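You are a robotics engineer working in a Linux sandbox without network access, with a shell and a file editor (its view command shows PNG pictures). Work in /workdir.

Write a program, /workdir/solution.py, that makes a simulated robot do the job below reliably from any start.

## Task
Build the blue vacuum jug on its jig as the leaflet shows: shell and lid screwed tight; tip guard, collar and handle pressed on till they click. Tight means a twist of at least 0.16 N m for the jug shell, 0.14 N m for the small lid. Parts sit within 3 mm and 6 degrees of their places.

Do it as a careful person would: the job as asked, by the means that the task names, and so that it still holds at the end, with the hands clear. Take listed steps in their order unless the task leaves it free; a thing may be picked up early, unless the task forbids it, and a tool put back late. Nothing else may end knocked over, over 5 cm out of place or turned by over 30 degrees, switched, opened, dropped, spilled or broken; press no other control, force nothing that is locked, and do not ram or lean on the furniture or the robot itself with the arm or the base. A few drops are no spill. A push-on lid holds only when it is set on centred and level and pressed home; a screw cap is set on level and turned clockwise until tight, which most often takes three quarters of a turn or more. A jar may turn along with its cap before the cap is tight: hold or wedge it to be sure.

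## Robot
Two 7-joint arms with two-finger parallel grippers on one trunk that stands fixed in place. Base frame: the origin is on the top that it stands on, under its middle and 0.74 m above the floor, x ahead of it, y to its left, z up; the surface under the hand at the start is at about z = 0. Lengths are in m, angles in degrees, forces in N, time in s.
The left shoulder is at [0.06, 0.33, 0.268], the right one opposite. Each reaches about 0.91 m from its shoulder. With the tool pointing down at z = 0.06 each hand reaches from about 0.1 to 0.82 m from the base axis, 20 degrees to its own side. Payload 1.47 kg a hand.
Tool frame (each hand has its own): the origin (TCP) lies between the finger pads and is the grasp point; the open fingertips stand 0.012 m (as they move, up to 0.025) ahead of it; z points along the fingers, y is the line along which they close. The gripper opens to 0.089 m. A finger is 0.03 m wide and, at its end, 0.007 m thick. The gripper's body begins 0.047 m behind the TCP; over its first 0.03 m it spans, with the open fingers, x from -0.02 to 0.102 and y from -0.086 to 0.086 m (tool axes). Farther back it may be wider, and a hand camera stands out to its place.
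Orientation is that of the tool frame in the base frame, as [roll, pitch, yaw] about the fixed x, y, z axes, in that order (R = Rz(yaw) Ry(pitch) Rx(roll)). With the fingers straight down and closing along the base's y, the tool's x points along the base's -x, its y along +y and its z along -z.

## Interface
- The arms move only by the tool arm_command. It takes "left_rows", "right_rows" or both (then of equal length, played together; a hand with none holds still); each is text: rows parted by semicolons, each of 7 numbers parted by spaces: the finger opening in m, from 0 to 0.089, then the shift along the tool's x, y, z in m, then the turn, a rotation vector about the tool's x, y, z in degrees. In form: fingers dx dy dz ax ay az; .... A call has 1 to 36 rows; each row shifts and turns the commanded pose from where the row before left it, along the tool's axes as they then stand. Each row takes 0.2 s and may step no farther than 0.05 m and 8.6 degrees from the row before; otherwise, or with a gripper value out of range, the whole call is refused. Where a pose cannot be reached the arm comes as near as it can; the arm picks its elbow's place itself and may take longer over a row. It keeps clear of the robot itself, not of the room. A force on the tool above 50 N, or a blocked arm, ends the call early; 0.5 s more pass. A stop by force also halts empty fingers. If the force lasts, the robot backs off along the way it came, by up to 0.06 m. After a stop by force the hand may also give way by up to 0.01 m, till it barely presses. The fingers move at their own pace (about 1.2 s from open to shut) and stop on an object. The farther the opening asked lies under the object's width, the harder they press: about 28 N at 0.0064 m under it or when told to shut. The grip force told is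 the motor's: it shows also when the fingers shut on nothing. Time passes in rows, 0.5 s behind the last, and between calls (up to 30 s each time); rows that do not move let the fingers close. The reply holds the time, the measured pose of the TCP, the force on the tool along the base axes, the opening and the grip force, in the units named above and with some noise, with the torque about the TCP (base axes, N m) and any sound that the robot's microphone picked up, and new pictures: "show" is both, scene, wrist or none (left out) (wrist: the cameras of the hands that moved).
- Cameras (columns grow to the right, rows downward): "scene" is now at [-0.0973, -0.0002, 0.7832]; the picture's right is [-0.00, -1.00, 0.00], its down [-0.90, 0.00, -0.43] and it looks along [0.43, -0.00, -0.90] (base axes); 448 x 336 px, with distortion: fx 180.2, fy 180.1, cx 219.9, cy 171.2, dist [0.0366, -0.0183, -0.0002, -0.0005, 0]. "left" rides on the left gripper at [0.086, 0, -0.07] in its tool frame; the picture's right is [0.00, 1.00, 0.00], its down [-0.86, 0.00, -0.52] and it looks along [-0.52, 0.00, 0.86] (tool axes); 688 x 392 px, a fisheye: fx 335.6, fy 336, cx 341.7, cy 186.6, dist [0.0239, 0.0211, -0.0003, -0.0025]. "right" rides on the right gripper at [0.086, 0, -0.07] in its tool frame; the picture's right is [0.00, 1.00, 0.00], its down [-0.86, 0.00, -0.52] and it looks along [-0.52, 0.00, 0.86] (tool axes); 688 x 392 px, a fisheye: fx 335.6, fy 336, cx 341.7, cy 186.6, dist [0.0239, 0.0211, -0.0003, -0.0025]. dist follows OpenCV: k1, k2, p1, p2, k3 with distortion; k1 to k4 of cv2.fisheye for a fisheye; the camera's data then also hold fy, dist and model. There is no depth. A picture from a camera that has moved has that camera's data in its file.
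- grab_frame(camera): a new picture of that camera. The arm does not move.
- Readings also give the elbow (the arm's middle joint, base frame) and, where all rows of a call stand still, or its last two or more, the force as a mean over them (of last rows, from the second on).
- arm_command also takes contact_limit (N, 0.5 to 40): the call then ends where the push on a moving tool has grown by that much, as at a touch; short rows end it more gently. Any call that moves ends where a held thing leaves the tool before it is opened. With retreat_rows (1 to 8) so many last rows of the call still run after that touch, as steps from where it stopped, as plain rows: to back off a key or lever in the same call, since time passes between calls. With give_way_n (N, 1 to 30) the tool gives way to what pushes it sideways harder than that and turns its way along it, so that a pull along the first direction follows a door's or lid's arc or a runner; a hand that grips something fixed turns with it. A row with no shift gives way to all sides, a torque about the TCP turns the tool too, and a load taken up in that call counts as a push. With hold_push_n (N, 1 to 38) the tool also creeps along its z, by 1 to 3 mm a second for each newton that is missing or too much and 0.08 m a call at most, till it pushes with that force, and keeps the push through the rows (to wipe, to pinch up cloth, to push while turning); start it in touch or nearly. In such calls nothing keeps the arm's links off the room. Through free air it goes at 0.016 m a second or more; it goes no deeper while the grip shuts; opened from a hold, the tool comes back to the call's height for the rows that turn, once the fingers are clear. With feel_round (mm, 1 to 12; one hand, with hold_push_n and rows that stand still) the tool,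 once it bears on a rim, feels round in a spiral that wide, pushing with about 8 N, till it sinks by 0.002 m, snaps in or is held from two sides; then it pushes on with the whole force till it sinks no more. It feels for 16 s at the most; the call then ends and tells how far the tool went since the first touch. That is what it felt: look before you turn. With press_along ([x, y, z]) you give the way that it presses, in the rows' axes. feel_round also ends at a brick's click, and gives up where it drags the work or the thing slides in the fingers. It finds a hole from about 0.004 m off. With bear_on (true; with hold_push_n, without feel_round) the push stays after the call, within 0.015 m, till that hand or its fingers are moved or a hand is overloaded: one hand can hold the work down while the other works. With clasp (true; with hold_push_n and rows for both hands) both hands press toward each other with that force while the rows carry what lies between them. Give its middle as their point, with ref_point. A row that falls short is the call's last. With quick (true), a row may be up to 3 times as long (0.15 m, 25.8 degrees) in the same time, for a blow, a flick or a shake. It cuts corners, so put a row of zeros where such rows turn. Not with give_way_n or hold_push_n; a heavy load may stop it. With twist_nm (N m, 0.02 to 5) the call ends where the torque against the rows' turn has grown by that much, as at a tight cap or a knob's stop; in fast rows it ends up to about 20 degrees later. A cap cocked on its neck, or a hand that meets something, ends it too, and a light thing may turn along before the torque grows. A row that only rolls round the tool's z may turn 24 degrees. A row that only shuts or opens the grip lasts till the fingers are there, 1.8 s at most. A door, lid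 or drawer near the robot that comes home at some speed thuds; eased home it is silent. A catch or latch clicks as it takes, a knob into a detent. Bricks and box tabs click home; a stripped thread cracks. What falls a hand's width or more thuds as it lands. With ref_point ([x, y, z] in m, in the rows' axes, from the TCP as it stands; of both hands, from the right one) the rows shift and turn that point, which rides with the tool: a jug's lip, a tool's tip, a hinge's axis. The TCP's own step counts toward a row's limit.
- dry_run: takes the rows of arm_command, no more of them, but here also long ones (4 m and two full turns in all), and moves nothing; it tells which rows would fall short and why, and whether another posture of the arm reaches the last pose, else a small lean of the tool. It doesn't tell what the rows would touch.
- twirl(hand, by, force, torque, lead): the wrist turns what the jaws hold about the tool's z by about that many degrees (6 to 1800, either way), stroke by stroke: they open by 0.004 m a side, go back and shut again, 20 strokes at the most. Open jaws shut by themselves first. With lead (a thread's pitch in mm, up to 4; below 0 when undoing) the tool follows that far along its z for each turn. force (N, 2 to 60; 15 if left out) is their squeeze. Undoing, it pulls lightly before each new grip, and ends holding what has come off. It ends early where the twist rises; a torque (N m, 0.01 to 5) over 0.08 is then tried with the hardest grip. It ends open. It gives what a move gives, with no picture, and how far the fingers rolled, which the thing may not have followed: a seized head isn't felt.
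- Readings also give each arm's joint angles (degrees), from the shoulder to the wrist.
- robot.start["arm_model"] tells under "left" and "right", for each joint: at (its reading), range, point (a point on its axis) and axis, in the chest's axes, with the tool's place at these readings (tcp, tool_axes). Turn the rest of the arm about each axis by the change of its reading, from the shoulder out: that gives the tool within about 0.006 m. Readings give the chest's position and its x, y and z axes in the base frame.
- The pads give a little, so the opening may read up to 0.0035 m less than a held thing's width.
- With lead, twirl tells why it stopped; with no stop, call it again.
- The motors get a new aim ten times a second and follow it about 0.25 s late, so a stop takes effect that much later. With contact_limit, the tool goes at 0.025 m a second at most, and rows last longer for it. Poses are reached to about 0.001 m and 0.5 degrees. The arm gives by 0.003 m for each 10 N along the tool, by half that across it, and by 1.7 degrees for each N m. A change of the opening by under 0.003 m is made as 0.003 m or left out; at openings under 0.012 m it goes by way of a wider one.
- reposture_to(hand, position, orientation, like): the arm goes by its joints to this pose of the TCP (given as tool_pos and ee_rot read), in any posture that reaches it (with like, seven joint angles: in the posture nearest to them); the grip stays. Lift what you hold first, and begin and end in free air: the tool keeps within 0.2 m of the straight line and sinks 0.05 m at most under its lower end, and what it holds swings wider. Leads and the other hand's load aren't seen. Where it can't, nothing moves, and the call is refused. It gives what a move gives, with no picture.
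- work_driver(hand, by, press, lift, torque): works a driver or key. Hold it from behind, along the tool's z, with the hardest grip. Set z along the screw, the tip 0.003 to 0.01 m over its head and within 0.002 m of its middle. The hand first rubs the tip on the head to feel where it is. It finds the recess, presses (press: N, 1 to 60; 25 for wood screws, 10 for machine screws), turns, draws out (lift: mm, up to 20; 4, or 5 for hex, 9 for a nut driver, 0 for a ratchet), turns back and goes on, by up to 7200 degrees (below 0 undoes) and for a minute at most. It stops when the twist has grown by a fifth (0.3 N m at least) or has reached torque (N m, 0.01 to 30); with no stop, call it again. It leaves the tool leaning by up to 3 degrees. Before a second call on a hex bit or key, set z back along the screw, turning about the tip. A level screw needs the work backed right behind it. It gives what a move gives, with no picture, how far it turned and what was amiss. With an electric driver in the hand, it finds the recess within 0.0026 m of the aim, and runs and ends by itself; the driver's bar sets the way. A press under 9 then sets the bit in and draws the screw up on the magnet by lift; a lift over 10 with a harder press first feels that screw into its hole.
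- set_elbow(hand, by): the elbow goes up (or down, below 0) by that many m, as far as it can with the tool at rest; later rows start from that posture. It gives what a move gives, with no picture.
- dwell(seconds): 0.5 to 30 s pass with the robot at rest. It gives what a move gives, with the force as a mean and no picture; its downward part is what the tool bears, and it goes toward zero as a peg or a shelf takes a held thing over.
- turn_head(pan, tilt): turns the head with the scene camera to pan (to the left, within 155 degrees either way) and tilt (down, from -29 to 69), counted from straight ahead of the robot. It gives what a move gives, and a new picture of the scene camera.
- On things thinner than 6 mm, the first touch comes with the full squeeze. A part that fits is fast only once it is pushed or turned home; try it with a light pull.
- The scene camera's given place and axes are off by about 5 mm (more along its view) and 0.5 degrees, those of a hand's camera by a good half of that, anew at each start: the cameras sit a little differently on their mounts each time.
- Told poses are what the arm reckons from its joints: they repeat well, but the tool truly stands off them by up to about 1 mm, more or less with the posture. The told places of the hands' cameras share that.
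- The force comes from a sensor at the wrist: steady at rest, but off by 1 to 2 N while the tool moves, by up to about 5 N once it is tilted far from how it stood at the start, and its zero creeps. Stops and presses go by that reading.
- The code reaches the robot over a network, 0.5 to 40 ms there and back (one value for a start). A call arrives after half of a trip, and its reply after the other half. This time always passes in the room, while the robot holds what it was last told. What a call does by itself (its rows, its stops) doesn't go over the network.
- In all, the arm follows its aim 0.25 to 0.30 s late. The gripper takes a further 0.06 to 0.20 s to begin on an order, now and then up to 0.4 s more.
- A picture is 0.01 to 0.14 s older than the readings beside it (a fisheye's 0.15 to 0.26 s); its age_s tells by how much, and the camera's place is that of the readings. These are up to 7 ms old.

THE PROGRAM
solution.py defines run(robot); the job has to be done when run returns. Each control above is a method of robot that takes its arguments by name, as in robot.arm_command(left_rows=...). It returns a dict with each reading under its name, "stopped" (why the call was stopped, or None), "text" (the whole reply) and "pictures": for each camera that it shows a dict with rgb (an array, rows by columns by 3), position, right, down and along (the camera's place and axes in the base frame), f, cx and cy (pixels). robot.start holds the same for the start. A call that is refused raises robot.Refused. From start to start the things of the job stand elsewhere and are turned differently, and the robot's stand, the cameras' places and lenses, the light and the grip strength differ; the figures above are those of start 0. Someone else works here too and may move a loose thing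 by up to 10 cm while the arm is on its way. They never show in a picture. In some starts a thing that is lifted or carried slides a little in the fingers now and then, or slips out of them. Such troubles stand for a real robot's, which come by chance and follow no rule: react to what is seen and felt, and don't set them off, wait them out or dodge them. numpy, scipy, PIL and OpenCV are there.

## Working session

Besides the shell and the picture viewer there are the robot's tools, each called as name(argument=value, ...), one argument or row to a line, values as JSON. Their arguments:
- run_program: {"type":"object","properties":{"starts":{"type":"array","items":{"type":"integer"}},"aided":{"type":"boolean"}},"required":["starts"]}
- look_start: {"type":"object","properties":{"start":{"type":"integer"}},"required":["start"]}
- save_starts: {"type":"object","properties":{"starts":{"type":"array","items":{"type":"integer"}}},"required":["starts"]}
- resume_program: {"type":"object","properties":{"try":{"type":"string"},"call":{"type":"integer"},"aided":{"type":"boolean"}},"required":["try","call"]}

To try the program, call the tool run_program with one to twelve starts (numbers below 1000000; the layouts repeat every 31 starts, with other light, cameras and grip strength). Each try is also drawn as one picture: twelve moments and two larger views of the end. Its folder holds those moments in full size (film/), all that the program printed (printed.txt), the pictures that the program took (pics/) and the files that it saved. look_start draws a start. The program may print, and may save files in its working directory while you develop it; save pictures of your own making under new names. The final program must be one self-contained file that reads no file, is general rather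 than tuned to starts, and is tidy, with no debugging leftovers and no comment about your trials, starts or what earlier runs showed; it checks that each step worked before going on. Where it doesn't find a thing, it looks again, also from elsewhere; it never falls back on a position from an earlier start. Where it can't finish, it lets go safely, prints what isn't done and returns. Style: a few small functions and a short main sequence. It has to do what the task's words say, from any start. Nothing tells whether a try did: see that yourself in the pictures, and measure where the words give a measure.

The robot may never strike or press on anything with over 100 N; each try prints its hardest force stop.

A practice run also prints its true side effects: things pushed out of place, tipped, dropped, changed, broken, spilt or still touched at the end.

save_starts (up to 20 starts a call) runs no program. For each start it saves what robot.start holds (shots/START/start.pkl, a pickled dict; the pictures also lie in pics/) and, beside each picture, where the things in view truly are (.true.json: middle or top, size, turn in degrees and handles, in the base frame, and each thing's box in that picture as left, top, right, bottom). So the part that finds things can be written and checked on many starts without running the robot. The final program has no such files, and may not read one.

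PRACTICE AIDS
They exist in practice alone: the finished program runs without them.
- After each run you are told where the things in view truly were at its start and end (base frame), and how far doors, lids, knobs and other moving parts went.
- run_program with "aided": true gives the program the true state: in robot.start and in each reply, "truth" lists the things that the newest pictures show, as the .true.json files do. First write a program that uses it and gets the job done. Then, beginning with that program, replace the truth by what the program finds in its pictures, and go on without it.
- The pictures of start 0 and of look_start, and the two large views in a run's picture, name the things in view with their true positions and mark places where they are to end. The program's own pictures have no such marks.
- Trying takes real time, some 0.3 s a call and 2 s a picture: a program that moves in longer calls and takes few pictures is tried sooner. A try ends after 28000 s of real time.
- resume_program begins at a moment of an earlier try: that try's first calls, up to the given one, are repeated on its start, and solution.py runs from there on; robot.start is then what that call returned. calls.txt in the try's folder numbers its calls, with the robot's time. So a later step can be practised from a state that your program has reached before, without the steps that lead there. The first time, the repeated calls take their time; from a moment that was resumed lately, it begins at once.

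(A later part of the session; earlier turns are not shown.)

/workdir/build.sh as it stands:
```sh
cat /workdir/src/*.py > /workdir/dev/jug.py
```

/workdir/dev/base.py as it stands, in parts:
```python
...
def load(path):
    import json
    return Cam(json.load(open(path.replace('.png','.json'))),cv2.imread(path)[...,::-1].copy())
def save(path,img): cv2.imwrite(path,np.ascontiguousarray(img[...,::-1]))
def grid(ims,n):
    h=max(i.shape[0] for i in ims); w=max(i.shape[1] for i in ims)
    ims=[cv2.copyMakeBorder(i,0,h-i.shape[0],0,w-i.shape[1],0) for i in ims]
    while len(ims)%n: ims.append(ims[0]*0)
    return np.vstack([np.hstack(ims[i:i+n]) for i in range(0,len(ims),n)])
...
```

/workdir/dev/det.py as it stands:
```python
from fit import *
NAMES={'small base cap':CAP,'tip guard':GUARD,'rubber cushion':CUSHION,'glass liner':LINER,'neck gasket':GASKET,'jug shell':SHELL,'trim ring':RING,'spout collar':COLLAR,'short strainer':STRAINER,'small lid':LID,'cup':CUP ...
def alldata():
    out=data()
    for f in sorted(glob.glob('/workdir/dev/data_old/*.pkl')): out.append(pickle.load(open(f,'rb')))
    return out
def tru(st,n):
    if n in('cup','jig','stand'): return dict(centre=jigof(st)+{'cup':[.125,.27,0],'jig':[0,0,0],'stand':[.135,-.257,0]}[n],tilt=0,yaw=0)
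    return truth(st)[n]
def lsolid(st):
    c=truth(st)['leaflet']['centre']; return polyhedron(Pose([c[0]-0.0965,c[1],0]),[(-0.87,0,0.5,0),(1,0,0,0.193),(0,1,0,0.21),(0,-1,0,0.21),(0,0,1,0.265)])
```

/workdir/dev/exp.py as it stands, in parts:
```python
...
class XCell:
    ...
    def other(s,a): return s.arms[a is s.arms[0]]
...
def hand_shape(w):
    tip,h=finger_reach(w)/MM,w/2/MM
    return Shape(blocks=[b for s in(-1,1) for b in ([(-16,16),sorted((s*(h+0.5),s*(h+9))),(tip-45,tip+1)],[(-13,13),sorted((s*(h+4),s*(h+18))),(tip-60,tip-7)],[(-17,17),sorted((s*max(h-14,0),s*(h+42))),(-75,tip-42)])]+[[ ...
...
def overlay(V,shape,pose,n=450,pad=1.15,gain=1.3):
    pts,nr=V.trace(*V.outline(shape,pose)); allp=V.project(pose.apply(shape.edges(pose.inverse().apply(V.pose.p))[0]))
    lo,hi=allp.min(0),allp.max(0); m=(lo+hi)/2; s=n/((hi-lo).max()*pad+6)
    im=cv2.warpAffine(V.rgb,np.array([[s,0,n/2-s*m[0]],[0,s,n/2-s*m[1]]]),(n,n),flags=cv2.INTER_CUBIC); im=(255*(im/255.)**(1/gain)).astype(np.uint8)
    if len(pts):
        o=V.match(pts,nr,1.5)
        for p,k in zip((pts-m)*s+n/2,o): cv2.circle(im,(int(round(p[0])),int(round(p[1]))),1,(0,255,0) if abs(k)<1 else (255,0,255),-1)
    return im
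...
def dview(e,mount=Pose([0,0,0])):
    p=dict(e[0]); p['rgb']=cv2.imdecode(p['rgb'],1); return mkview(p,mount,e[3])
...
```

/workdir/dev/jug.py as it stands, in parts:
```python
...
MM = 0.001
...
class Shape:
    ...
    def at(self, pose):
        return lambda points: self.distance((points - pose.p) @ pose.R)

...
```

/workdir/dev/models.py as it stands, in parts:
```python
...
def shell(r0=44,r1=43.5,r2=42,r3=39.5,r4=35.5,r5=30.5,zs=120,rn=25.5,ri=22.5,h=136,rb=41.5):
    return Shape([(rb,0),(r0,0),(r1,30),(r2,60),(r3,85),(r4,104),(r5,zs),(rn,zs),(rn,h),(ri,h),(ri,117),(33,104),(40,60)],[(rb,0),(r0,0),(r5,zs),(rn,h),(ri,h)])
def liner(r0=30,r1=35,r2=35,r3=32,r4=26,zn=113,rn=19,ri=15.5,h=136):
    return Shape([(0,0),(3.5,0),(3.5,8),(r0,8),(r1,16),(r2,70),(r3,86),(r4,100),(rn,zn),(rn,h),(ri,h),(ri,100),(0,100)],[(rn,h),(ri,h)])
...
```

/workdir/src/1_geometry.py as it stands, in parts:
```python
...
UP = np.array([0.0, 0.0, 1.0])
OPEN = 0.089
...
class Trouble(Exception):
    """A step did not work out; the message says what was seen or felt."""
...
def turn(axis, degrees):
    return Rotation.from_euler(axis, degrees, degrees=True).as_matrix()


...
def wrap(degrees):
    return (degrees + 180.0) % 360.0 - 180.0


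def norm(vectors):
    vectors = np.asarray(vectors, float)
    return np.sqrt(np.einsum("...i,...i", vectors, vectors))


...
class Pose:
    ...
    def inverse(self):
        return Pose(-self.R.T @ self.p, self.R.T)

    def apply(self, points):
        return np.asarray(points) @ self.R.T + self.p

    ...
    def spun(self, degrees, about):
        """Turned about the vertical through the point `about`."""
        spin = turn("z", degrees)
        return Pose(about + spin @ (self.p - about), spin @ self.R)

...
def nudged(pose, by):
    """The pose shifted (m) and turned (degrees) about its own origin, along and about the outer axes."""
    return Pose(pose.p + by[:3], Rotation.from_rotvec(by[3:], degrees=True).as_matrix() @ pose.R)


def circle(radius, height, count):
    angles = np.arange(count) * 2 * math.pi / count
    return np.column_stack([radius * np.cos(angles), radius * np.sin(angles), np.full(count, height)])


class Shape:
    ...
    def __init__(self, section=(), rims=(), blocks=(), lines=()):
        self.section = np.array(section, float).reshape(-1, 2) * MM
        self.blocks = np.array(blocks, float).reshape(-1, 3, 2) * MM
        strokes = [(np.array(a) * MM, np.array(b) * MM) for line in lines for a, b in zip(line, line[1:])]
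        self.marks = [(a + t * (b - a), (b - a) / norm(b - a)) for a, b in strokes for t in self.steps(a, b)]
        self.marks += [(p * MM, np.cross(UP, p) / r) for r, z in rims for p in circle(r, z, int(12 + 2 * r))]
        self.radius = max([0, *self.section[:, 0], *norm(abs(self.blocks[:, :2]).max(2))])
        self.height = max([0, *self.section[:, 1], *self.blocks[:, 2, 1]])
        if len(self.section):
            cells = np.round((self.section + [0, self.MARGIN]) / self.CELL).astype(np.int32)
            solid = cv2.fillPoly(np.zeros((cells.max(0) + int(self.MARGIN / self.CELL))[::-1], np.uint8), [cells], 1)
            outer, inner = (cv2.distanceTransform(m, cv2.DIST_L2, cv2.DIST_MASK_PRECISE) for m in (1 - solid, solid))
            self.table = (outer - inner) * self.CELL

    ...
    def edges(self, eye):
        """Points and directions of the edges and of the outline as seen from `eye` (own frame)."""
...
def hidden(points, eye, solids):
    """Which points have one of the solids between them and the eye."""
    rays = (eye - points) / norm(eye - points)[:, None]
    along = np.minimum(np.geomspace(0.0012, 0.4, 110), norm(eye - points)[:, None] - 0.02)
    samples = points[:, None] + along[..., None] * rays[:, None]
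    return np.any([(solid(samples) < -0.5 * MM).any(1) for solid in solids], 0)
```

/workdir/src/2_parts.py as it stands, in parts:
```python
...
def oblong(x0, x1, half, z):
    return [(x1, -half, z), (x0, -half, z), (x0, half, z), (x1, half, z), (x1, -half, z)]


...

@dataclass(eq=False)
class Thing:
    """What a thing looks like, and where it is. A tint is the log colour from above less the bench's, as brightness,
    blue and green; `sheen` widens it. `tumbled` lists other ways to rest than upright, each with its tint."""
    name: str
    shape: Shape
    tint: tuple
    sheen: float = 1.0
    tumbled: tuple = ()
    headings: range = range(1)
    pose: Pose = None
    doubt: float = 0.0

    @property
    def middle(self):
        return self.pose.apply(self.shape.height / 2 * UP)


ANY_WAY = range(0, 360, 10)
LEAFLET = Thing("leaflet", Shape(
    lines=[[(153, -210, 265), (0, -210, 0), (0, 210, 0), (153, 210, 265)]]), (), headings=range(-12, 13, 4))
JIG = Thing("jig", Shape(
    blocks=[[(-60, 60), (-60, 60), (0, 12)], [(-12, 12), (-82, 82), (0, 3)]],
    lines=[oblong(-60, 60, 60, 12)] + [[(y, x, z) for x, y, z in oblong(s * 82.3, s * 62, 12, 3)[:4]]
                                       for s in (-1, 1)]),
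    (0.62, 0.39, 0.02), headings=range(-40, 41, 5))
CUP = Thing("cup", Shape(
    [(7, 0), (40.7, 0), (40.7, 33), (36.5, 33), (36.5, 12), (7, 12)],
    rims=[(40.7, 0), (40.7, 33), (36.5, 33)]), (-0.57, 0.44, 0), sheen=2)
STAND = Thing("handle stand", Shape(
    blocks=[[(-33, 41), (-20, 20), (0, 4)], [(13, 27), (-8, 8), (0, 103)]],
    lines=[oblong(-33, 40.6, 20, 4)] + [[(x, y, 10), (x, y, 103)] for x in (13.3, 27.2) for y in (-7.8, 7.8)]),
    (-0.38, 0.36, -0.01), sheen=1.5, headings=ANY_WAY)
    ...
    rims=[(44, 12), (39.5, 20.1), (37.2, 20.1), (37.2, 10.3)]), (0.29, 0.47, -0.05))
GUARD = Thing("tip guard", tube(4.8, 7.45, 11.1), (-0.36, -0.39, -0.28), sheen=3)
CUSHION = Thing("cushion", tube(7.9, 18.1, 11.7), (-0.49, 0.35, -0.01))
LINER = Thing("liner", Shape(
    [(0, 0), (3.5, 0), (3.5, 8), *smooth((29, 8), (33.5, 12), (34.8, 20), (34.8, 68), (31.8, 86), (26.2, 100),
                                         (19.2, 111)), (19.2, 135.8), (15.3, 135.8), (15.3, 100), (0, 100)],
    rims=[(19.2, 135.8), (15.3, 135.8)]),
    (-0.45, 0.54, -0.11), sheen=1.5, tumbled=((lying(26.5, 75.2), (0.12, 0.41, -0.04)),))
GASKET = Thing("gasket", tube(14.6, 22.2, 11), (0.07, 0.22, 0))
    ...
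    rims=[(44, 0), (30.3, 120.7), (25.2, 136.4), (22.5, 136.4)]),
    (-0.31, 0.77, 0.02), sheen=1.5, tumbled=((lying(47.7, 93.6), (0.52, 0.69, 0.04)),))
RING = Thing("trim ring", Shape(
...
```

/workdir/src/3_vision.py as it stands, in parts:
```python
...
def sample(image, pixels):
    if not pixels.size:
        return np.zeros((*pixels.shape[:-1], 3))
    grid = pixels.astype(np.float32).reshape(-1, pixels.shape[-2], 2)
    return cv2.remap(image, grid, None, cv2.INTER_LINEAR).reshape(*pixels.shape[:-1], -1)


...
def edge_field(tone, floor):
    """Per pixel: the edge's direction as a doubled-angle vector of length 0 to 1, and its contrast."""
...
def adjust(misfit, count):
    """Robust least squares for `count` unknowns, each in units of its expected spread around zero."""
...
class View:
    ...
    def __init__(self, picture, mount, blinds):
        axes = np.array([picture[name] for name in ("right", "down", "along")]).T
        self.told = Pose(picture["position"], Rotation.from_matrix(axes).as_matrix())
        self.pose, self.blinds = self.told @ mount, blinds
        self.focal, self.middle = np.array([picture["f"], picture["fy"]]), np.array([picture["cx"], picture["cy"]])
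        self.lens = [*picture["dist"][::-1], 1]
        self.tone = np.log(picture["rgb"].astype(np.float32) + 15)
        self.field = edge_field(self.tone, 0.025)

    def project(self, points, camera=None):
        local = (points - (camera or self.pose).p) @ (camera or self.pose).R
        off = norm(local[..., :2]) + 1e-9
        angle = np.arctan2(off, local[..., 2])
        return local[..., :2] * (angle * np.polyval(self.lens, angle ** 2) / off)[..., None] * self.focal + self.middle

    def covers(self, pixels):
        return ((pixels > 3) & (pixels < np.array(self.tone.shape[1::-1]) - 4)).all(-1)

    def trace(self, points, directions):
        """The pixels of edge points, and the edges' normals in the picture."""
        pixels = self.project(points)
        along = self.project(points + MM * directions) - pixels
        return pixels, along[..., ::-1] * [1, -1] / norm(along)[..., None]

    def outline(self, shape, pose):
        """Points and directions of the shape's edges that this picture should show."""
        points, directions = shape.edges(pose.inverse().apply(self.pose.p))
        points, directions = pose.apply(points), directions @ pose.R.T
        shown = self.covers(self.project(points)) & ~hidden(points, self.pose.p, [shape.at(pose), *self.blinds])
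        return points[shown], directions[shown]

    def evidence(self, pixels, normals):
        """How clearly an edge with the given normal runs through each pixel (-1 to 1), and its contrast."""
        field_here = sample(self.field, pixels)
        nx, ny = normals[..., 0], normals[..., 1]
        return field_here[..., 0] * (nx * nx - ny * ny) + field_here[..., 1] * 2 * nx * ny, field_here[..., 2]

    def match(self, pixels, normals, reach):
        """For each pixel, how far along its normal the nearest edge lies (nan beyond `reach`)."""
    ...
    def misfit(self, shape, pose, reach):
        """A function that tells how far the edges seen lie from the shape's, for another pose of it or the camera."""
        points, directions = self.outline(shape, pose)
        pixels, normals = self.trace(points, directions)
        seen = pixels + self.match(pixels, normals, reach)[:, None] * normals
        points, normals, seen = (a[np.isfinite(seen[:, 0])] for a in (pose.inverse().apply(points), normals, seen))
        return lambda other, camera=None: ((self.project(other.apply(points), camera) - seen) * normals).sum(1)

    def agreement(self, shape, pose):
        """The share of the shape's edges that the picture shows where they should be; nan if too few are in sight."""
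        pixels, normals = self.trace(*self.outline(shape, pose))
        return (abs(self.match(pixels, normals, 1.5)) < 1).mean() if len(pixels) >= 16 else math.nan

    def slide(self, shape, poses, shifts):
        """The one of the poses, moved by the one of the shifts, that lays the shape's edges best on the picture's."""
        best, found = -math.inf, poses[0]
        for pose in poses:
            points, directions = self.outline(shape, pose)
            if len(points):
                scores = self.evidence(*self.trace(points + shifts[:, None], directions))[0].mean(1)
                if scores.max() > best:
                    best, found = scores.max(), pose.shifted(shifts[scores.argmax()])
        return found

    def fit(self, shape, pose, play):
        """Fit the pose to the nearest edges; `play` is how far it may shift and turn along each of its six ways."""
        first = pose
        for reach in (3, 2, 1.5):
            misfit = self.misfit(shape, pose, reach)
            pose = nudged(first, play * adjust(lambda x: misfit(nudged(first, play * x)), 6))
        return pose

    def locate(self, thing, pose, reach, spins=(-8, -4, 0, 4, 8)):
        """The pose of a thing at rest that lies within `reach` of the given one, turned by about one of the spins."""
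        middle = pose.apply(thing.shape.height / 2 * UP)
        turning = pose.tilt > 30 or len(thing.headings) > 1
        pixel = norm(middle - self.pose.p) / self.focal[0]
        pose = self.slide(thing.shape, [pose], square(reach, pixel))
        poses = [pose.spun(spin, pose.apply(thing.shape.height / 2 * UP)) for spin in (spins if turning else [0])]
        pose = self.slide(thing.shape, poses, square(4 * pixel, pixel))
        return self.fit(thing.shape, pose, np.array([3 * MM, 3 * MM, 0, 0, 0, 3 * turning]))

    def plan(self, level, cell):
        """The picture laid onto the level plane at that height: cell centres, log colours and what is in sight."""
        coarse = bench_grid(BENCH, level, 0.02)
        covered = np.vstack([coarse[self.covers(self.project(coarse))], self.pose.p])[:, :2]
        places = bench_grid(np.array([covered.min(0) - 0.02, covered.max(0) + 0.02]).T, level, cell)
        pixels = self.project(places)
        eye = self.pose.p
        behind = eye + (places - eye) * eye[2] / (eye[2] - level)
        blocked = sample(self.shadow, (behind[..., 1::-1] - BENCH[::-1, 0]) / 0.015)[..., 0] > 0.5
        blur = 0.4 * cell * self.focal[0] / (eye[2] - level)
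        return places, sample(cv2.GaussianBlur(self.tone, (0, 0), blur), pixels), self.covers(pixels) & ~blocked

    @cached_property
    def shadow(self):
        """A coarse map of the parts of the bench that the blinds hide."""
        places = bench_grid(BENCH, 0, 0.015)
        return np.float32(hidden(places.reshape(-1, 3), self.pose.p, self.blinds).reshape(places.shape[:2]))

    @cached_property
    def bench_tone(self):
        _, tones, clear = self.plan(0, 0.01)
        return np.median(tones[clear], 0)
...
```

View /workdir/m1.png

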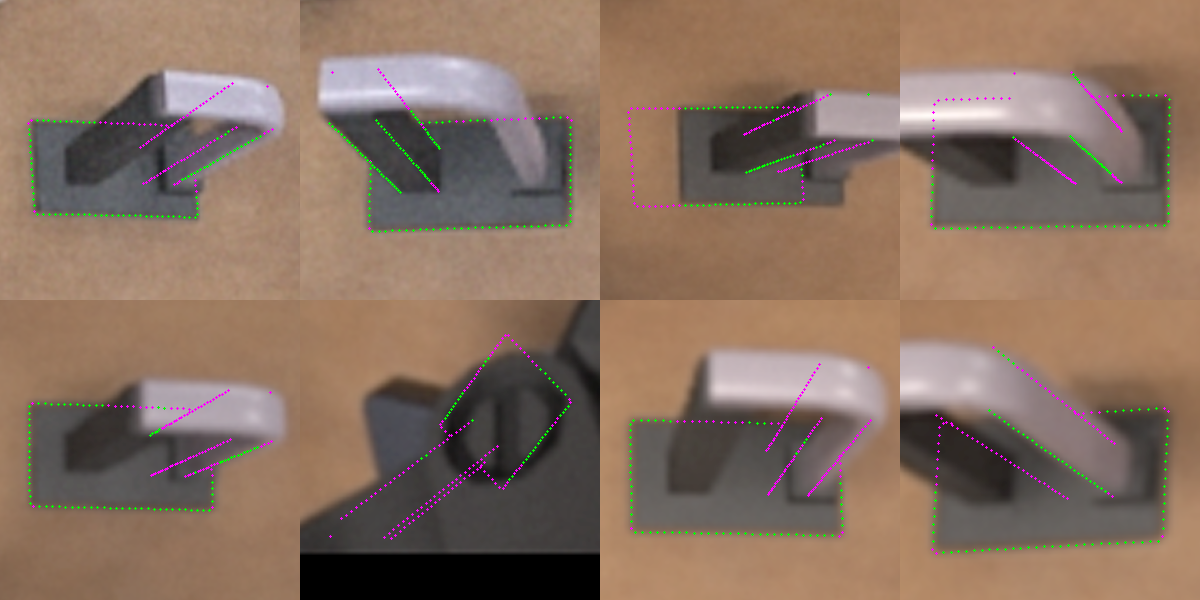

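```bash
cd /workdir && python - <<'E'
p='src/1_geometry.py'
s=open(p).read()
s=s.replace('''        self.radius = max([0, *self.section[:, 0], *norm(abs(self.blocks[:, :2]).max(2))])
        self.height = max([0, *self.section[:, 1], *self.blocks[:, 2, 1]])
        if len(self.section):
''','''        self.hulls = [np.array(list(itertools.product(*block))) for block in self.blocks]
        self.hulls += [np.array([p for p, _ in self.marks])] if self.marks else []
        self.radius = max([*self.section[:, 0], *norm(np.vstack(self.hulls)[:, :2])])
        self.height = np.vstack(self.hulls)[:, 2].max()
        if len(self.section):
            self.hulls.append(np.vstack([circle(r, z, 24) for r, z in self.section]))
''')
open(p,'w').write(s)
p='src/2_parts.py'
s=open(p).read()
s=s.replace('''@dataclass(eq=False)
class Thing:
    """What a thing looks like, and where it is. A tint is the log colour from above less the bench's, as brightness,
    blue and green; `sheen` widens it. `tumbled` lists other ways to rest than upright, each with its tint."""''','''@dataclass(eq=False)
class Thing:
    """What a thing looks like. A tint is the log colour from above less the bench's, as brightness, blue and green;
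    `sheen` widens it. `tumbled` lists other ways to rest than upright, each with its tint. `plain` is the least share
    of its edges that a picture of it shows."""''')
s=s.replace('''    pose: Pose = None
    doubt: float = 0.0

    @property
    def middle(self):
        return self.pose.apply(self.shape.height / 2 * UP)
''','''    plain: float = 0.55

    def middle(self, pose):
        return pose.apply(self.shape.height / 2 * UP)
''')
s=s.replace('''    blocks=[[(-33, 41), (-20, 20), (0, 4)], [(13, 27), (-8, 8), (0, 103)]],
    lines=[oblong(-33, 40.6, 20, 4)] + [[(x, y, 10), (x, y, 103)] for x in (13.3, 27.2) for y in (-7.8, 7.8)]),''','''    blocks=[[(-37, 37), (-20, 20), (0, 4)], [(9.5, 23.4), (-7.8, 7.8), (0, 103)]],
    lines=[oblong(-36.8, 36.8, 20, 4)] + [[(x, y, 10), (x, y, 103)] for x in (9.5, 23.4) for y in (-7.8, 7.8)]),''')
s=s.replace("(153, 210, 265)]]), (), headings","(153, 210, 265)]]), (0.3, 0.2, 0.03), sheen=2,\n    headings")
open(p,'w').write(s)
p='src/3_vision.py'
s=open(p).read()
s=s.replace('''        self.field = edge_field(self.tone, 0.025)
''','''        self.field = edge_field(self.tone, 0.025)
        self.free = np.pad(np.ones(np.array(self.tone.shape[:2]) - 8, np.float32), 4)
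''')
s=s.replace('''        return ((pixels > 3) & (pixels < np.array(self.tone.shape[1::-1]) - 4)).all(-1)
''','''        return sample(self.free, pixels)[..., 0] > 0.5

    def claim(self, shape, pose):
        """Leave the pixels of a known thing out of all later searches."""
        for hull in shape.hulls:
            corners = cv2.convexHull(np.clip(self.project(pose.apply(hull)), -1e4, 1e4).round().astype(np.int32))
            cv2.fillConvexPoly(self.free, corners, 0)
            cv2.polylines(self.free, [corners], True, 0, 2)
''')
a=s.index('        pixels = self.project(places)\n        eye'); b=s.index('    @cached_property\n    def bench_tone')
s=s[:a]+'''        pixels = self.project(places)
        blur = 0.4 * cell * self.focal[0] / (self.pose.p[2] - level)
        return places, sample(cv2.GaussianBlur(self.tone, (0, 0), blur), pixels), self.covers(pixels)

'''+s[b:]
s=s.replace('''        middle = pose.apply(thing.shape.height / 2 * UP)
        turning = pose.tilt > 30 or len(thing.headings) > 1
        pixel = norm(middle - self.pose.p) / self.focal[0]
''','''        turning = pose.tilt > 30 or len(thing.headings) > 1
        pixel = norm(thing.middle(pose) - self.pose.p) / self.focal[0]
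''').replace("pose.spun(spin, pose.apply(thing.shape.height / 2 * UP))","pose.spun(spin, thing.middle(pose))")
s=s.replace("def locate(self, thing, pose, reach, spins=(-8, -4, 0, 4, 8)):","def locate(self, thing, pose, reach, spins=range(-9, 10, 3)):")
s+='''

def find(thing, views):
    """The pose of a thing on the bench if one of the views shows it, else None."""
    guesses = [(score, pose, view) for view in views for rest, tint in ((Pose([0, 0, 0]), thing.tint), *thing.tumbled)
               for score, pose in view.guesses(thing, rest, tint) if score > 0.35]
    best, found = 0, None
    DEBUG.clear()
    for score, pose, view in sorted(guesses, key=lambda guess: -guess[0])[:5]:
        pose = view.locate(thing, pose, 0.006 + thing.shape.radius / 10, [0])
        pose = view.locate(thing, pose, 0.004, range(-9, 10, 3) if pose.tilt else thing.headings)
        share = view.agreement(thing.shape, pose)
        DEBUG.append((score, share, pose, view))
        if share > thing.plain and score + share > best:
            best, found = score + share, pose
    return found
DEBUG=[]
'''
open(p,'w').write(s)
E
sh build.sh
cat > dev/t9.py <<'E'
from det import *
import collections,jug
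R=collections.defaultdict(list); t0=time.time()
NN={'leaflet':LEAFLET,**NAMES}
order=['leaflet','jig','neck gasket','trim ring','short strainer','small lid','spout collar','small base cap','rubber cushion','tip guard','jug shell','stand','glass liner','cup']
GUARD.plain=0.25; LINER.plain=0.38; CUP.plain=0.4
part=int(sys.argv[1])
for D in alldata()[part::2]:
    st=D['start']; views=[dview(D[k]) for k in D if k[0]=='survey']
    for V in views: V.claim(hand_shape(OPEN),V.tool)
    for n in order:
        th=NN[n]; t=tru(st,n); c=np.array(t['centre'][:2])-[0.02*(n=='leaflet'),0]
        p=find(th,views); ok=lambda p: norm(th.middle(p)[:2]-c+[0.0765*(n=='leaflet'),0])<0.02 and bool(t['tilt'])==bool(p.tilt>30)
        row=[st,-1 if p is None else ok(p)]
        for want in (1,0):
            b=max([x for x in jug.DEBUG if ok(x[2])==want and np.isfinite(x[1])],key=lambda x:x[0]+x[1],default=(0,0)); row+=[100*b[0],100*b[1]]
        row+=[1000*norm(th.middle(p)[:2]-c+[0.0765*(n=='leaflet'),0]),wrap(p.yaw-t['yaw']) if len(th.headings)>1 else 0] if p is not None else [0,0]
        R[n].append(row)
        if p is not None:
            for V in views: V.claim(th.shape,p)
print(round(time.time()-t0))
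pickle.dump(dict(R),open(f'/tmp/R{part}.pkl','wb'))
E
cat > dev/t9p.py <<'E'
import pickle,numpy as np
A,B=[pickle.load(open(f'/tmp/R{k}.pkl','rb')) for k in (0,1)]
for n in A:
    r=np.array(A[n]+B[n]).round().astype(int); ok=r[:,1]==1
    print(f'{n:15s} true score {r[ok,2].min() if ok.any() else 0} share {np.sort(r[ok,3])[:4]} false max',sorted(map(tuple,r[:,4:6].tolist()),key=lambda x:-x[1])[:3],'err',np.sort(r[ok,6])[-2:],'yaw',sorted(set(r[ok,7].tolist()))[::2],'BAD',r[~ok].tolist())
E
export OMP_NUM_THREADS=1; python dev/t9.py 0 & python dev/t9.py 1; wait; python dev/t9p.py
```

```text
200
229
leaflet         true score 57 share [68 78 78 79] false max [(62, 94), (62, 61), (55, 56)] err [15 16] yaw [89, 91] BAD [[17, 0, 0, 0, 62, 61, 87, 90]]
jig             true score 63 share [86 86 89 89] false max [(0, 0), (0, 0), (0, 0)] err [6 7] yaw [-1] BAD []
neck gasket     true score 92 share [86 88 89 89] false max [(70, 89), (62, 82), (59, 73)] err [6 8] yaw [0] BAD []
trim ring       true score 53 share [78 85 87 91] false max [(41, 64), (35, 60), (51, 53)] err [6 7] yaw [0] BAD []
short strainer  true score 57 share [72 85 85 85] false max [(57, 46), (42, 43), (47, 42)] err [7 9] yaw [0] BAD []
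small lid       true score 60 share [69 72 75 76] false max [(0, 0), (0, 0), (0, 0)] err [12 13] yaw [-36, 0] BAD []
spout collar    true score 61 share [62 76 79 79] false max [(41, 51), (40, 49), (36, 43)] err [6 9] yaw [-2, 0, 2] BAD []
small base cap  true score 63 share [62 65 74 75] false max [(42, 64), (49, 60), (51, 58)] err [8 9] yaw [0] BAD []
rubber cushion  true score 70 share [79 87 90 90] false max [(42, 45), (36, 44), (36, 39)] err [ 8 10] yaw [0] BAD [[4, -1, 0, 0, 36, 44, 0, 0]]
tip guard       true score 54 share [51 51 53 54] false max [(0, 0), (0, 0), (0, 0)] err [6 9] yaw [0] BAD []
jug shell       true score 65 share [75 79 80 81] false max [(66, 71), (72, 46), (73, 40)] err [6 7] yaw [0] BAD [[26, 0, 0, 0, 66, 71, 83, 0]]
stand           true score 56 share [74 75 75 77] false max [(53, 84), (44, 65), (51, 61)] err [ 9 10] yaw [88, 90] BAD []
glass liner     true score 39 share [45 58 59 62] false max [(35, 78), (38, 72), (43, 66)] err [16 16] yaw [0] BAD [[9, 0, 0, 0, 35, 78, 129, 0], [15, 0, 0, 0, 43, 57, 543, 0]]
cup             true score 37 share [59 59 76 76] false max [(69, 47), (71, 43), (75, 42)] err [5 7] yaw [0] BAD [[21, -1, 0, 0, 57, 33, 0, 0], [26, 0, 0, 0, 69, 47, 149, 0]]
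```

```bash
cd /workdir && python - <<'E'
p='src/3_vision.py'
s=open(p).read()
a=s.index('    def outline(self'); b=s.index('    def evidence(')
s=s[:a]+'''    def outline(self, shape, pose):
        """Points and directions of the shape's edges that this picture should show, and what share of all they are."""
        points, directions = shape.edges(pose.inverse().apply(self.pose.p))
        points, directions = pose.apply(points), directions @ pose.R.T
        facing = ~hidden(points, self.pose.p, [shape.at(pose)])
        shown = facing & self.covers(self.project(points)) & ~hidden(points, self.pose.p, self.blinds)
        return points[shown], directions[shown], shown.sum() / max(facing.sum(), 1)

'''+s[b:]
s=s.replace("        points, directions = self.outline(shape, pose)\n        pixels","        points, directions, _ = self.outline(shape, pose)\n        pixels")
s=s.replace("            points, directions = self.outline(shape, pose)\n","            points, directions, _ = self.outline(shape, pose)\n")
a=s.index('    def agreement('); b=s.index('    def slide(')
s=s[:a]+'''    def agreement(self, shape, pose, sight=0.35):
        """The share of the shape's edges that the picture shows in place; nan if under `sight` of them are in view."""
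        points, directions, shown = self.outline(shape, pose)
        return (abs(self.match(*self.trace(points, directions), 1.5)) < 1).mean() if shown > sight else math.nan

'''+s[b:]
s=s.replace('''def find(thing, views):
    """The pose of a thing on the bench if one of the views shows it, else None."""''','''def find(thing, views, hints=()):
    """The pose of a thing on the bench if one of the views shows it, else None. `hints` are poses worth a try."""''')
s=s.replace("sorted(guesses, key=lambda guess: -guess[0])[:5]:","sorted(guesses, key=lambda guess: -guess[0])[:6] + [\n            (0.6, hint, view) for hint in hints for view in views]:")
s=s.replace("0.006 + thing.shape.radius / 10","0.004 + thing.shape.radius / 6")
open(p,'w').write(s)
p='dev/exp.py'
s=open(p).read()
s=s.replace("V.trace(*V.outline(shape,pose))","V.trace(*V.outline(shape,pose)[:2])")
open(p,'w').write(s)
p='dev/t9.py'
s=open(p).read()
s=s.replace("p=find(th,views);","p=find(th,views,[lp] if n=='cup' and lp is not None and lp.tilt<30 else []); lp=p;").replace("CUP.plain=0.4","CUP.plain=0.5").replace("-[0.02*(n=='leaflet'),0]","-0").replace("0.0765*","0.0965*")
s=s.replace("        R[n].append(row)\n","        R[n].append(row)\n        if row[1]==0: base.save(f'/tmp/bad_{st}_{n}.png',base.grid([overlay(x[3],th.shape,x[2],300) for x in jug.DEBUG],6)); print(st,n,[(round(x[0],2),round(x[1],2)) for x in jug.DEBUG])\n")
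open(p,'w').write(s)
E
sh build.sh; rm -f /tmp/bad_*
export OMP_NUM_THREADS=1; python dev/t9.py 0 & python dev/t9.py 1; wait; python dev/t9p.py; ls /tmp/bad_*
```

```text
15 glass liner [(np.float64(0.41), np.float64(0.25)), (np.float64(0.39), np.float64(0.53)), (np.float64(0.37), nan), (np.float64(0.35), np.float64(0.27))]
237
26 jug shell [(np.float64(0.74), np.float64(0.38)), (np.float64(0.7), np.float64(0.33)), (np.float64(0.66), np.float64(0.71)), (np.float64(0.66), np.float64(0.5)), (np.float64(0.55), np.float64(0.32)), (np.float64(0.55), np.float64(0.76))]
273
leaflet         true score 56 share [65 73 78 79] false max [(77, 61), (62, 61), (52, 47)] err [ 9 15] yaw [89, 91] BAD []
jig             true score 63 share [86 86 89 89] false max [(0, 0), (0, 0), (0, 0)] err [6 7] yaw [-1] BAD []
neck gasket     true score 92 share [86 88 89 89] false max [(70, 89), (62, 82), (59, 73)] err [6 8] yaw [0] BAD []
trim ring       true score 53 share [78 85 87 91] false max [(41, 64), (37, 63), (35, 60)] err [6 7] yaw [0] BAD []
short strainer  true score 57 share [71 85 85 85] false max [(57, 46), (42, 43), (47, 42)] err [7 9] yaw [0] BAD []
small lid       true score 60 share [69 72 75 76] false max [(0, 0), (0, 0), (0, 0)] err [12 13] yaw [-36, 0] BAD []
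spout collar    true score 61 share [62 76 79 79] false max [(41, 51), (40, 49), (36, 43)] err [6 9] yaw [-2, 0, 2] BAD []
small base cap  true score 63 share [62 65 74 75] false max [(42, 63), (49, 60), (51, 58)] err [8 9] yaw [0] BAD []
rubber cushion  true score 70 share [79 87 90 90] false max [(42, 45), (36, 44), (36, 39)] err [ 8 10] yaw [0] BAD [[4, -1, 0, 0, 36, 44, 0, 0]]
tip guard       true score 54 share [51 51 53 54] false max [(0, 0), (0, 0), (0, 0)] err [6 9] yaw [0] BAD []
jug shell       true score 47 share [75 79 80 81] false max [(66, 71), (72, 46), (43, 44)] err [6 7] yaw [0] BAD [[26, 0, 55, 76, 66, 71, 83, 0]]
stand           true score 56 share [74 75 75 77] false max [(44, 65), (51, 61), (48, 57)] err [ 9 10] yaw [88, 90] BAD []
glass liner     true score 39 share [51 58 59 62] false max [(43, 66), (57, 64), (47, 60)] err [16 20] yaw [0] BAD [[9, -1, 0, 0, 36, 19, 0, 0], [15, 0, 0, 0, 39, 53, 65, 0]]
cup             true score 60 share [59 59 76 76] false max [(69, 47), (71, 43), (75, 42)] err [5 7] yaw [0] BAD []
/tmp/bad_15_glass liner.png
/tmp/bad_26_jug shell.png
```

```bash
cd /workdir && python - <<'E'
import cv2,numpy as np
a=[cv2.imread(f) for f in ('/tmp/bad_15_glass liner.png','/tmp/bad_26_jug shell.png')]
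cv2.imwrite('m1.png',np.vstack(a))
E
```

```text
(no output)
```

View /workdir/m1.png

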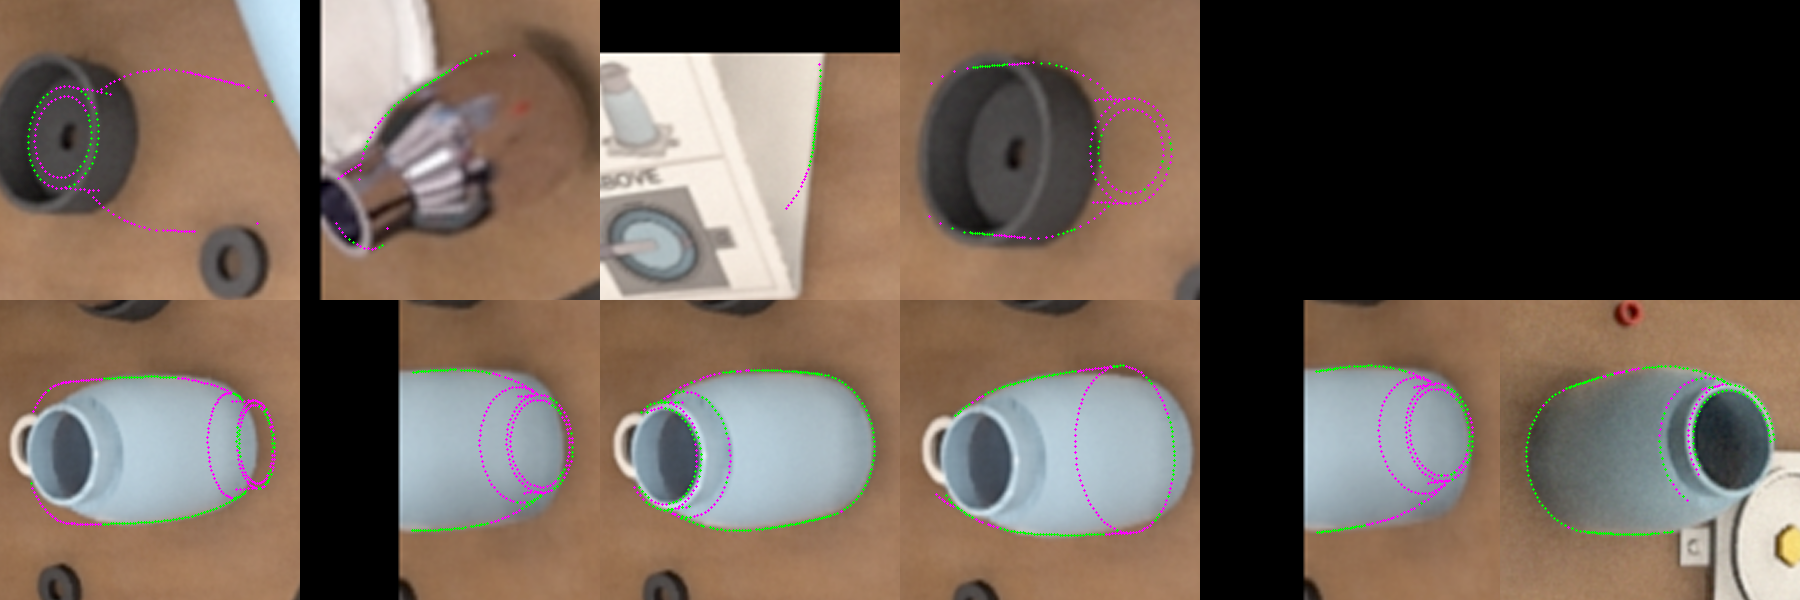

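```bash
cd /workdir
python - <<'E'
p='src/3_vision.py'
s=open(p).read()
s=s[:s.index('def find(thing')]+'''def find(thing, views, hints=()):
    """The pose of a thing on the bench if two of the views agree on it, else None. `hints` are poses worth a try."""
    guesses = [(score, pose, view) for view in views for rest, tint in ((Pose([0, 0, 0]), thing.tint), *thing.tumbled)
               for score, pose in view.guesses(thing, rest, tint) if score > 0.35]
    guesses = sorted(guesses, key=lambda guess: -guess[0])[:8] + [(0.6, h, view) for h in hints for view in views]
    best, found = 0, None
    DEBUG.clear()
    for score, pose, view in guesses:
        if found and norm(thing.middle(pose) - thing.middle(found)) < 0.008 or score + 1 < best:
            continue
        pose = view.locate(thing, pose, 0.004 + thing.shape.radius / 6, [0])
        pose = view.locate(thing, pose, 0.004, NEAR_WAYS if pose.tilt else thing.headings)
        if view.agreement(thing.shape, pose) > thing.plain:
            shares = [other.agreement(thing.shape, other.locate(thing, pose, 0.012, [0])) for other in views]
            share = np.sort(np.nan_to_num(shares))[-2:].mean()
            DEBUG.append((score, share, pose, view))
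            if share > thing.plain and score / 2 + share > best:
                best, found = score / 2 + share, pose
    return found
DEBUG=[]


def calibrate(views, jig):
    """The camera's offset on its mount and the jig's pose, from one hand's views of the jig."""
    def state(x):
        return (nudged(Pose([0, 0, 0]), x[:6] * [3 * MM, 3 * MM, 5 * MM, 0.3, 0.3, 0.3]),
                nudged(jig, x[6:] * [5 * MM, 5 * MM, 0.5 * MM, 0.1, 0.1, 1]))

    def errors(x):
        mount, pose = state(x)
        return np.concatenate([misfit(pose, view.told @ mount) for misfit, view in zip(misfits, views)])

    loose = np.array([3 * MM, 3 * MM, 6 * MM, 0.5, 0.5, 1])
    misfits = [view.misfit(JIG.shape, view.fit(JIG.shape, view.locate(JIG, jig, 0.014), loose), 1.5) for view in views]
    for reach in (3, 2, 1.5):
        mount, pose = state(adjust(errors, 12))
        for view in views:
            view.pose = view.told @ mount
        misfits = [view.misfit(JIG.shape, pose, reach) for view in views]
    if not np.nanmedian([view.agreement(JIG.shape, pose) for view in views]) > 0.4:
        raise Trouble("the pictures of the jig do not agree with each other")
    return mount, Pose(pose.p * [1, 1, 0], turn("z", pose.yaw))
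'''
s=s.replace(" or score + 1 < best"," or score / 2 + 1 < best")
s=s.replace("spins=range(-9, 10, 3)","spins=NEAR_WAYS")
s=s.replace('''    def fit(self, shape, pose, play):
        """Fit the pose to the nearest edges; `play` is how far it may shift and turn along each of its six ways."""
        first = pose
        for reach in (3, 2, 1.5):
            misfit = self.misfit(shape, pose, reach)
            pose = nudged(first, play * adjust(lambda x: misfit(nudged(first, play * x)), 6))
        return pose
''','''    def fit(self, shape, pose, play, frame=None):
        """Fit the pose to the nearest edges; `play` is how far it may shift along and turn about the frame's axes."""
        frame = frame or Pose(pose.p)
        local = frame.inverse() @ pose

        def moved(x):
            return frame @ nudged(Pose([0, 0, 0]), play * x) @ local

        for reach in (3, 2, 1.5):
            misfit = self.misfit(shape, pose, reach)
            pose = moved(adjust(lambda x: misfit(moved(x)), 6))
        return pose
''')
s=s.replace("        return self.fit(thing.shape, pose, np.array([3 * MM, 3 * MM, 0, 0, 0, 3 * turning]))","        return self.fit(thing.shape, pose, np.array([3 * MM, 3 * MM, 0, 0, 0, 3 * turning]))")
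open(p,'w').write(s)
p='src/2_parts.py'
s=open(p).read()
s=s.replace("ANY_WAY = range(0, 360, 10)\n","ANY_WAY, NEAR_WAYS = range(0, 360, 10), range(-9, 10, 3)\n")
s=s.replace("(-0.36, -0.39, -0.28), sheen=3)","(-0.36, -0.39, -0.28), sheen=3, plain=0.3)")
s=s.replace("(-0.45, 0.54, -0.11), sheen=1.5, tumbled","(-0.45, 0.54, -0.11), sheen=1.5, plain=0.4, tumbled")
s=s.replace("(-0.57, 0.44, 0), sheen=2)","(-0.57, 0.44, 0), sheen=2, plain=0.5)")
s=s.replace("(-0.31, 0.77, 0.02), sheen=1.5","(-0.31, 0.77, 0.02), sheen=2")
open(p,'w').write(s)
p='dev/t9.py'
s=open(p).read()
s=s.replace("GUARD.plain=0.25; LINER.plain=0.38; CUP.plain=0.5\n","")
open(p,'w').write(s)
E
sh build.sh; rm -f /tmp/bad_*
export OMP_NUM_THREADS=1; python dev/t9.py 0 & python dev/t9.py 1; wait; python dev/t9p.py; ls /tmp/bad_*
```

```text
279
26 jug shell [(np.float64(0.66), np.float64(0.83)), (np.float64(0.55), np.float64(0.75))]
295
leaflet         true score 58 share [76 77 80 81] false max [(77, 91), (62, 62), (0, 0)] err [ 9 15] yaw [88, 90] BAD []
jig             true score 64 share [86 87 88 90] false max [(0, 0), (0, 0), (0, 0)] err [5 7] yaw [-1] BAD []
neck gasket     true score 92 share [86 87 88 88] false max [(79, 72), (75, 66), (69, 65)] err [6 8] yaw [0] BAD []
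trim ring       true score 57 share [78 81 85 88] false max [(0, 0), (0, 0), (0, 0)] err [7 8] yaw [0] BAD []
short strainer  true score 57 share [73 77 85 85] false max [(0, 0), (0, 0), (0, 0)] err [7 9] yaw [0] BAD []
small lid       true score 60 share [60 65 74 76] false max [(0, 0), (0, 0), (0, 0)] err [13 15] yaw [-114, -1, 1] BAD []
spout collar    true score 61 share [66 67 70 71] false max [(0, 0), (0, 0), (0, 0)] err [8 9] yaw [-70, -2, 0, 2, 136] BAD []
small base cap  true score 63 share [70 71 72 74] false max [(58, 58), (49, 58), (51, 55)] err [7 9] yaw [0] BAD []
rubber cushion  true score 70 share [60 83 84 86] false max [(0, 0), (0, 0), (0, 0)] err [ 8 10] yaw [0] BAD [[4, -1, 0, 0, 0, 0, 0, 0]]
tip guard       true score 63 share [49 53 53 55] false max [(0, 0), (0, 0), (0, 0)] err [12 14] yaw [0] BAD []
jug shell       true score 47 share [80 81 83 83] false max [(66, 83), (0, 0), (0, 0)] err [6 7] yaw [0] BAD [[26, 0, 55, 75, 66, 83, 83, 0]]
stand           true score 66 share [72 76 78 78] false max [(48, 57), (43, 56), (51, 31)] err [8 8] yaw [89, 91] BAD []
glass liner     true score 39 share [47 60 61 71] false max [(43, 46), (57, 45), (46, 45)] err [16 20] yaw [0] BAD [[17, -1, 69, 30, 0, 0, 0, 0], [9, -1, 0, 0, 0, 0, 0, 0], [15, -1, 0, 0, 39, 38, 0, 0]]
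cup             true score 44 share [57 73 76 77] false max [(49, 44), (0, 0), (0, 0)] err [6 7] yaw [0] BAD [[18, -1, 60, 38, 0, 0, 0, 0]]
/tmp/bad_26_jug shell.png
```

```bash
cd /workdir && python - <<'E'
p='src/3_vision.py'
s=open(p).read()
a=s.index('def find(thing'); b=s.index('def calibrate')
s=s[:a]+'''def confirm(thing, pose, views):
    """How well the views, two at least, agree on a thing near that pose, and its pose in the best of them."""
    poses = [view.locate(thing, pose, 0.010, [0]) for view in views]
    shares = np.array([view.agreement(thing.shape, seen) for view, seen in zip(views, poses)])
    weights = np.isfinite(shares) / norm([view.pose.p - pose.p for view in views]) ** 3
    if np.count_nonzero(weights) < 2:
        return 0, pose
    return np.nansum(shares * weights) / weights.sum(), poses[np.nanargmax(shares * weights)]


def find(thing, views, hints=()):
    """The pose of a thing on the bench if the views agree on it, else None. `hints` are poses worth a try."""
    guesses = [(score, pose, view) for view in views for rest, tint in ((Pose([0, 0, 0]), thing.tint), *thing.tumbled)
               for score, pose in view.guesses(thing, rest, tint) if score > 0.35]
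    guesses = sorted(guesses, key=lambda guess: -guess[0])[:8] + [(0.6, h, view) for h in hints for view in views]
    best, found = 0, None
    DEBUG.clear()
    for score, pose, view in guesses:
        if score / 2 + 1 < best or (found and norm(pose.p - found.p) < 0.008):
            continue
        pose = view.locate(thing, pose, 0.004 + thing.shape.radius / 6, [0])
        pose = view.locate(thing, pose, 0.004, NEAR_WAYS if pose.tilt else thing.headings)
        if view.agreement(thing.shape, pose) > thing.plain:
            share, pose = confirm(thing, pose, views)
            DEBUG.append((score, share, pose, view))
            if share > thing.plain and score / 2 + share > best:
                best, found = score / 2 + share, pose
    return found
DEBUG=[]


'''+s[b:]
open(p,'w').write(s)
p='dev/t9.py'
s=open(p).read()
s=s.replace("if row[1]==0:","if row[1]<1 and jug.DEBUG:")
open(p,'w').write(s)
E
sh build.sh; rm -f /tmp/bad_*
export OMP_NUM_THREADS=1; python dev/t9.py 0 & python dev/t9.py 1; wait; python dev/t9p.py; ls /tmp/bad_*; python - <<'E'
import cv2,numpy as np,glob
a=[cv2.imread(f) for f in sorted(glob.glob('/tmp/bad_*'))]
cv2.imwrite('/workdir/m1.png',np.vstack([i[:300,:1200] for i in a]))
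E
```

```text
13 cup [(0.6, 0)]
15 glass liner [(np.float64(0.39), 0)]
18 cup [(0.6, 0)]
30 glass liner [(np.float64(0.43), np.float64(0.29)), (np.float64(0.39), np.float64(0.51)), (np.float64(0.38), 0), (np.float64(0.35), np.float64(0.5))]
265
30 glass liner [(np.float64(0.41), np.float64(0.36))]
17 glass liner [(np.float64(0.69), 0)]
26 jug shell [(np.float64(0.66), np.float64(0.29)), (np.float64(0.55), np.float64(0.49))]
305
leaflet         true score 56 share [72 74 76 80] false max [(62, 53), (0, 0), (0, 0)] err [7 9] yaw [89, 91] BAD []
jig             true score 64 share [74 78 85 85] false max [(0, 0), (0, 0), (0, 0)] err [5 7] yaw [-1] BAD []
neck gasket     true score 92 share [77 83 83 86] false max [(67, 68), (79, 66), (75, 61)] err [6 8] yaw [0] BAD []
trim ring       true score 57 share [76 80 86 86] false max [(0, 0), (0, 0), (0, 0)] err [7 7] yaw [0] BAD []
short strainer  true score 57 share [68 75 77 79] false max [(0, 0), (0, 0), (0, 0)] err [7 9] yaw [0] BAD []
small lid       true score 60 share [57 63 71 73] false max [(0, 0), (0, 0), (0, 0)] err [12 13] yaw [-118, -1, 1] BAD []
spout collar    true score 61 share [64 65 65 65] false max [(0, 0), (0, 0), (0, 0)] err [6 6] yaw [-71, -1, 1, 138] BAD []
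small base cap  true score 63 share [67 67 68 70] false max [(58, 55), (49, 53), (51, 50)] err [6 7] yaw [0] BAD []
rubber cushion  true score 70 share [61 82 84 84] false max [(0, 0), (0, 0), (0, 0)] err [7 7] yaw [0] BAD [[4, -1, 0, 0, 0, 0, 0, 0]]
tip guard       true score 63 share [44 44 46 47] false max [(0, 0), (0, 0), (0, 0)] err [6 7] yaw [0] BAD []
jug shell       true score 47 share [74 76 78 78] false max [(66, 29), (0, 0), (0, 0)] err [6 8] yaw [0] BAD [[26, -1, 55, 49, 66, 29, 0, 0]]
stand           true score 66 share [64 65 65 70] false max [(41, 60), (48, 52), (44, 11)] err [8 8] yaw [89, 91] BAD []
glass liner     true score 78 share [61 65 70 72] false max [(39, 51), (57, 41), (58, 34)] err [5 6] yaw [0] BAD [[30, -1, 41, 36, 0, 0, 0, 0], [17, -1, 69, 0, 0, 0, 0, 0], [9, -1, 0, 0, 0, 0, 0, 0], [15, -1, 0, 0, 39, 0, 0, 0], [30, 0, 35, 50, 39, 51, 26, 0]]
cup             true score 60 share [58 70 72 73] false max [(56, 28), (0, 0), (0, 0)] err [5 7] yaw [0] BAD [[13, -1, 60, 0, 0, 0, 0, 0], [18, -1, 60, 0, 0, 0, 0, 0]]
/tmp/bad_13_cup.png
/tmp/bad_15_glass liner.png
/tmp/bad_17_glass liner.png
/tmp/bad_18_cup.png
/tmp/bad_26_jug shell.png
/tmp/bad_30_glass liner.png
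```

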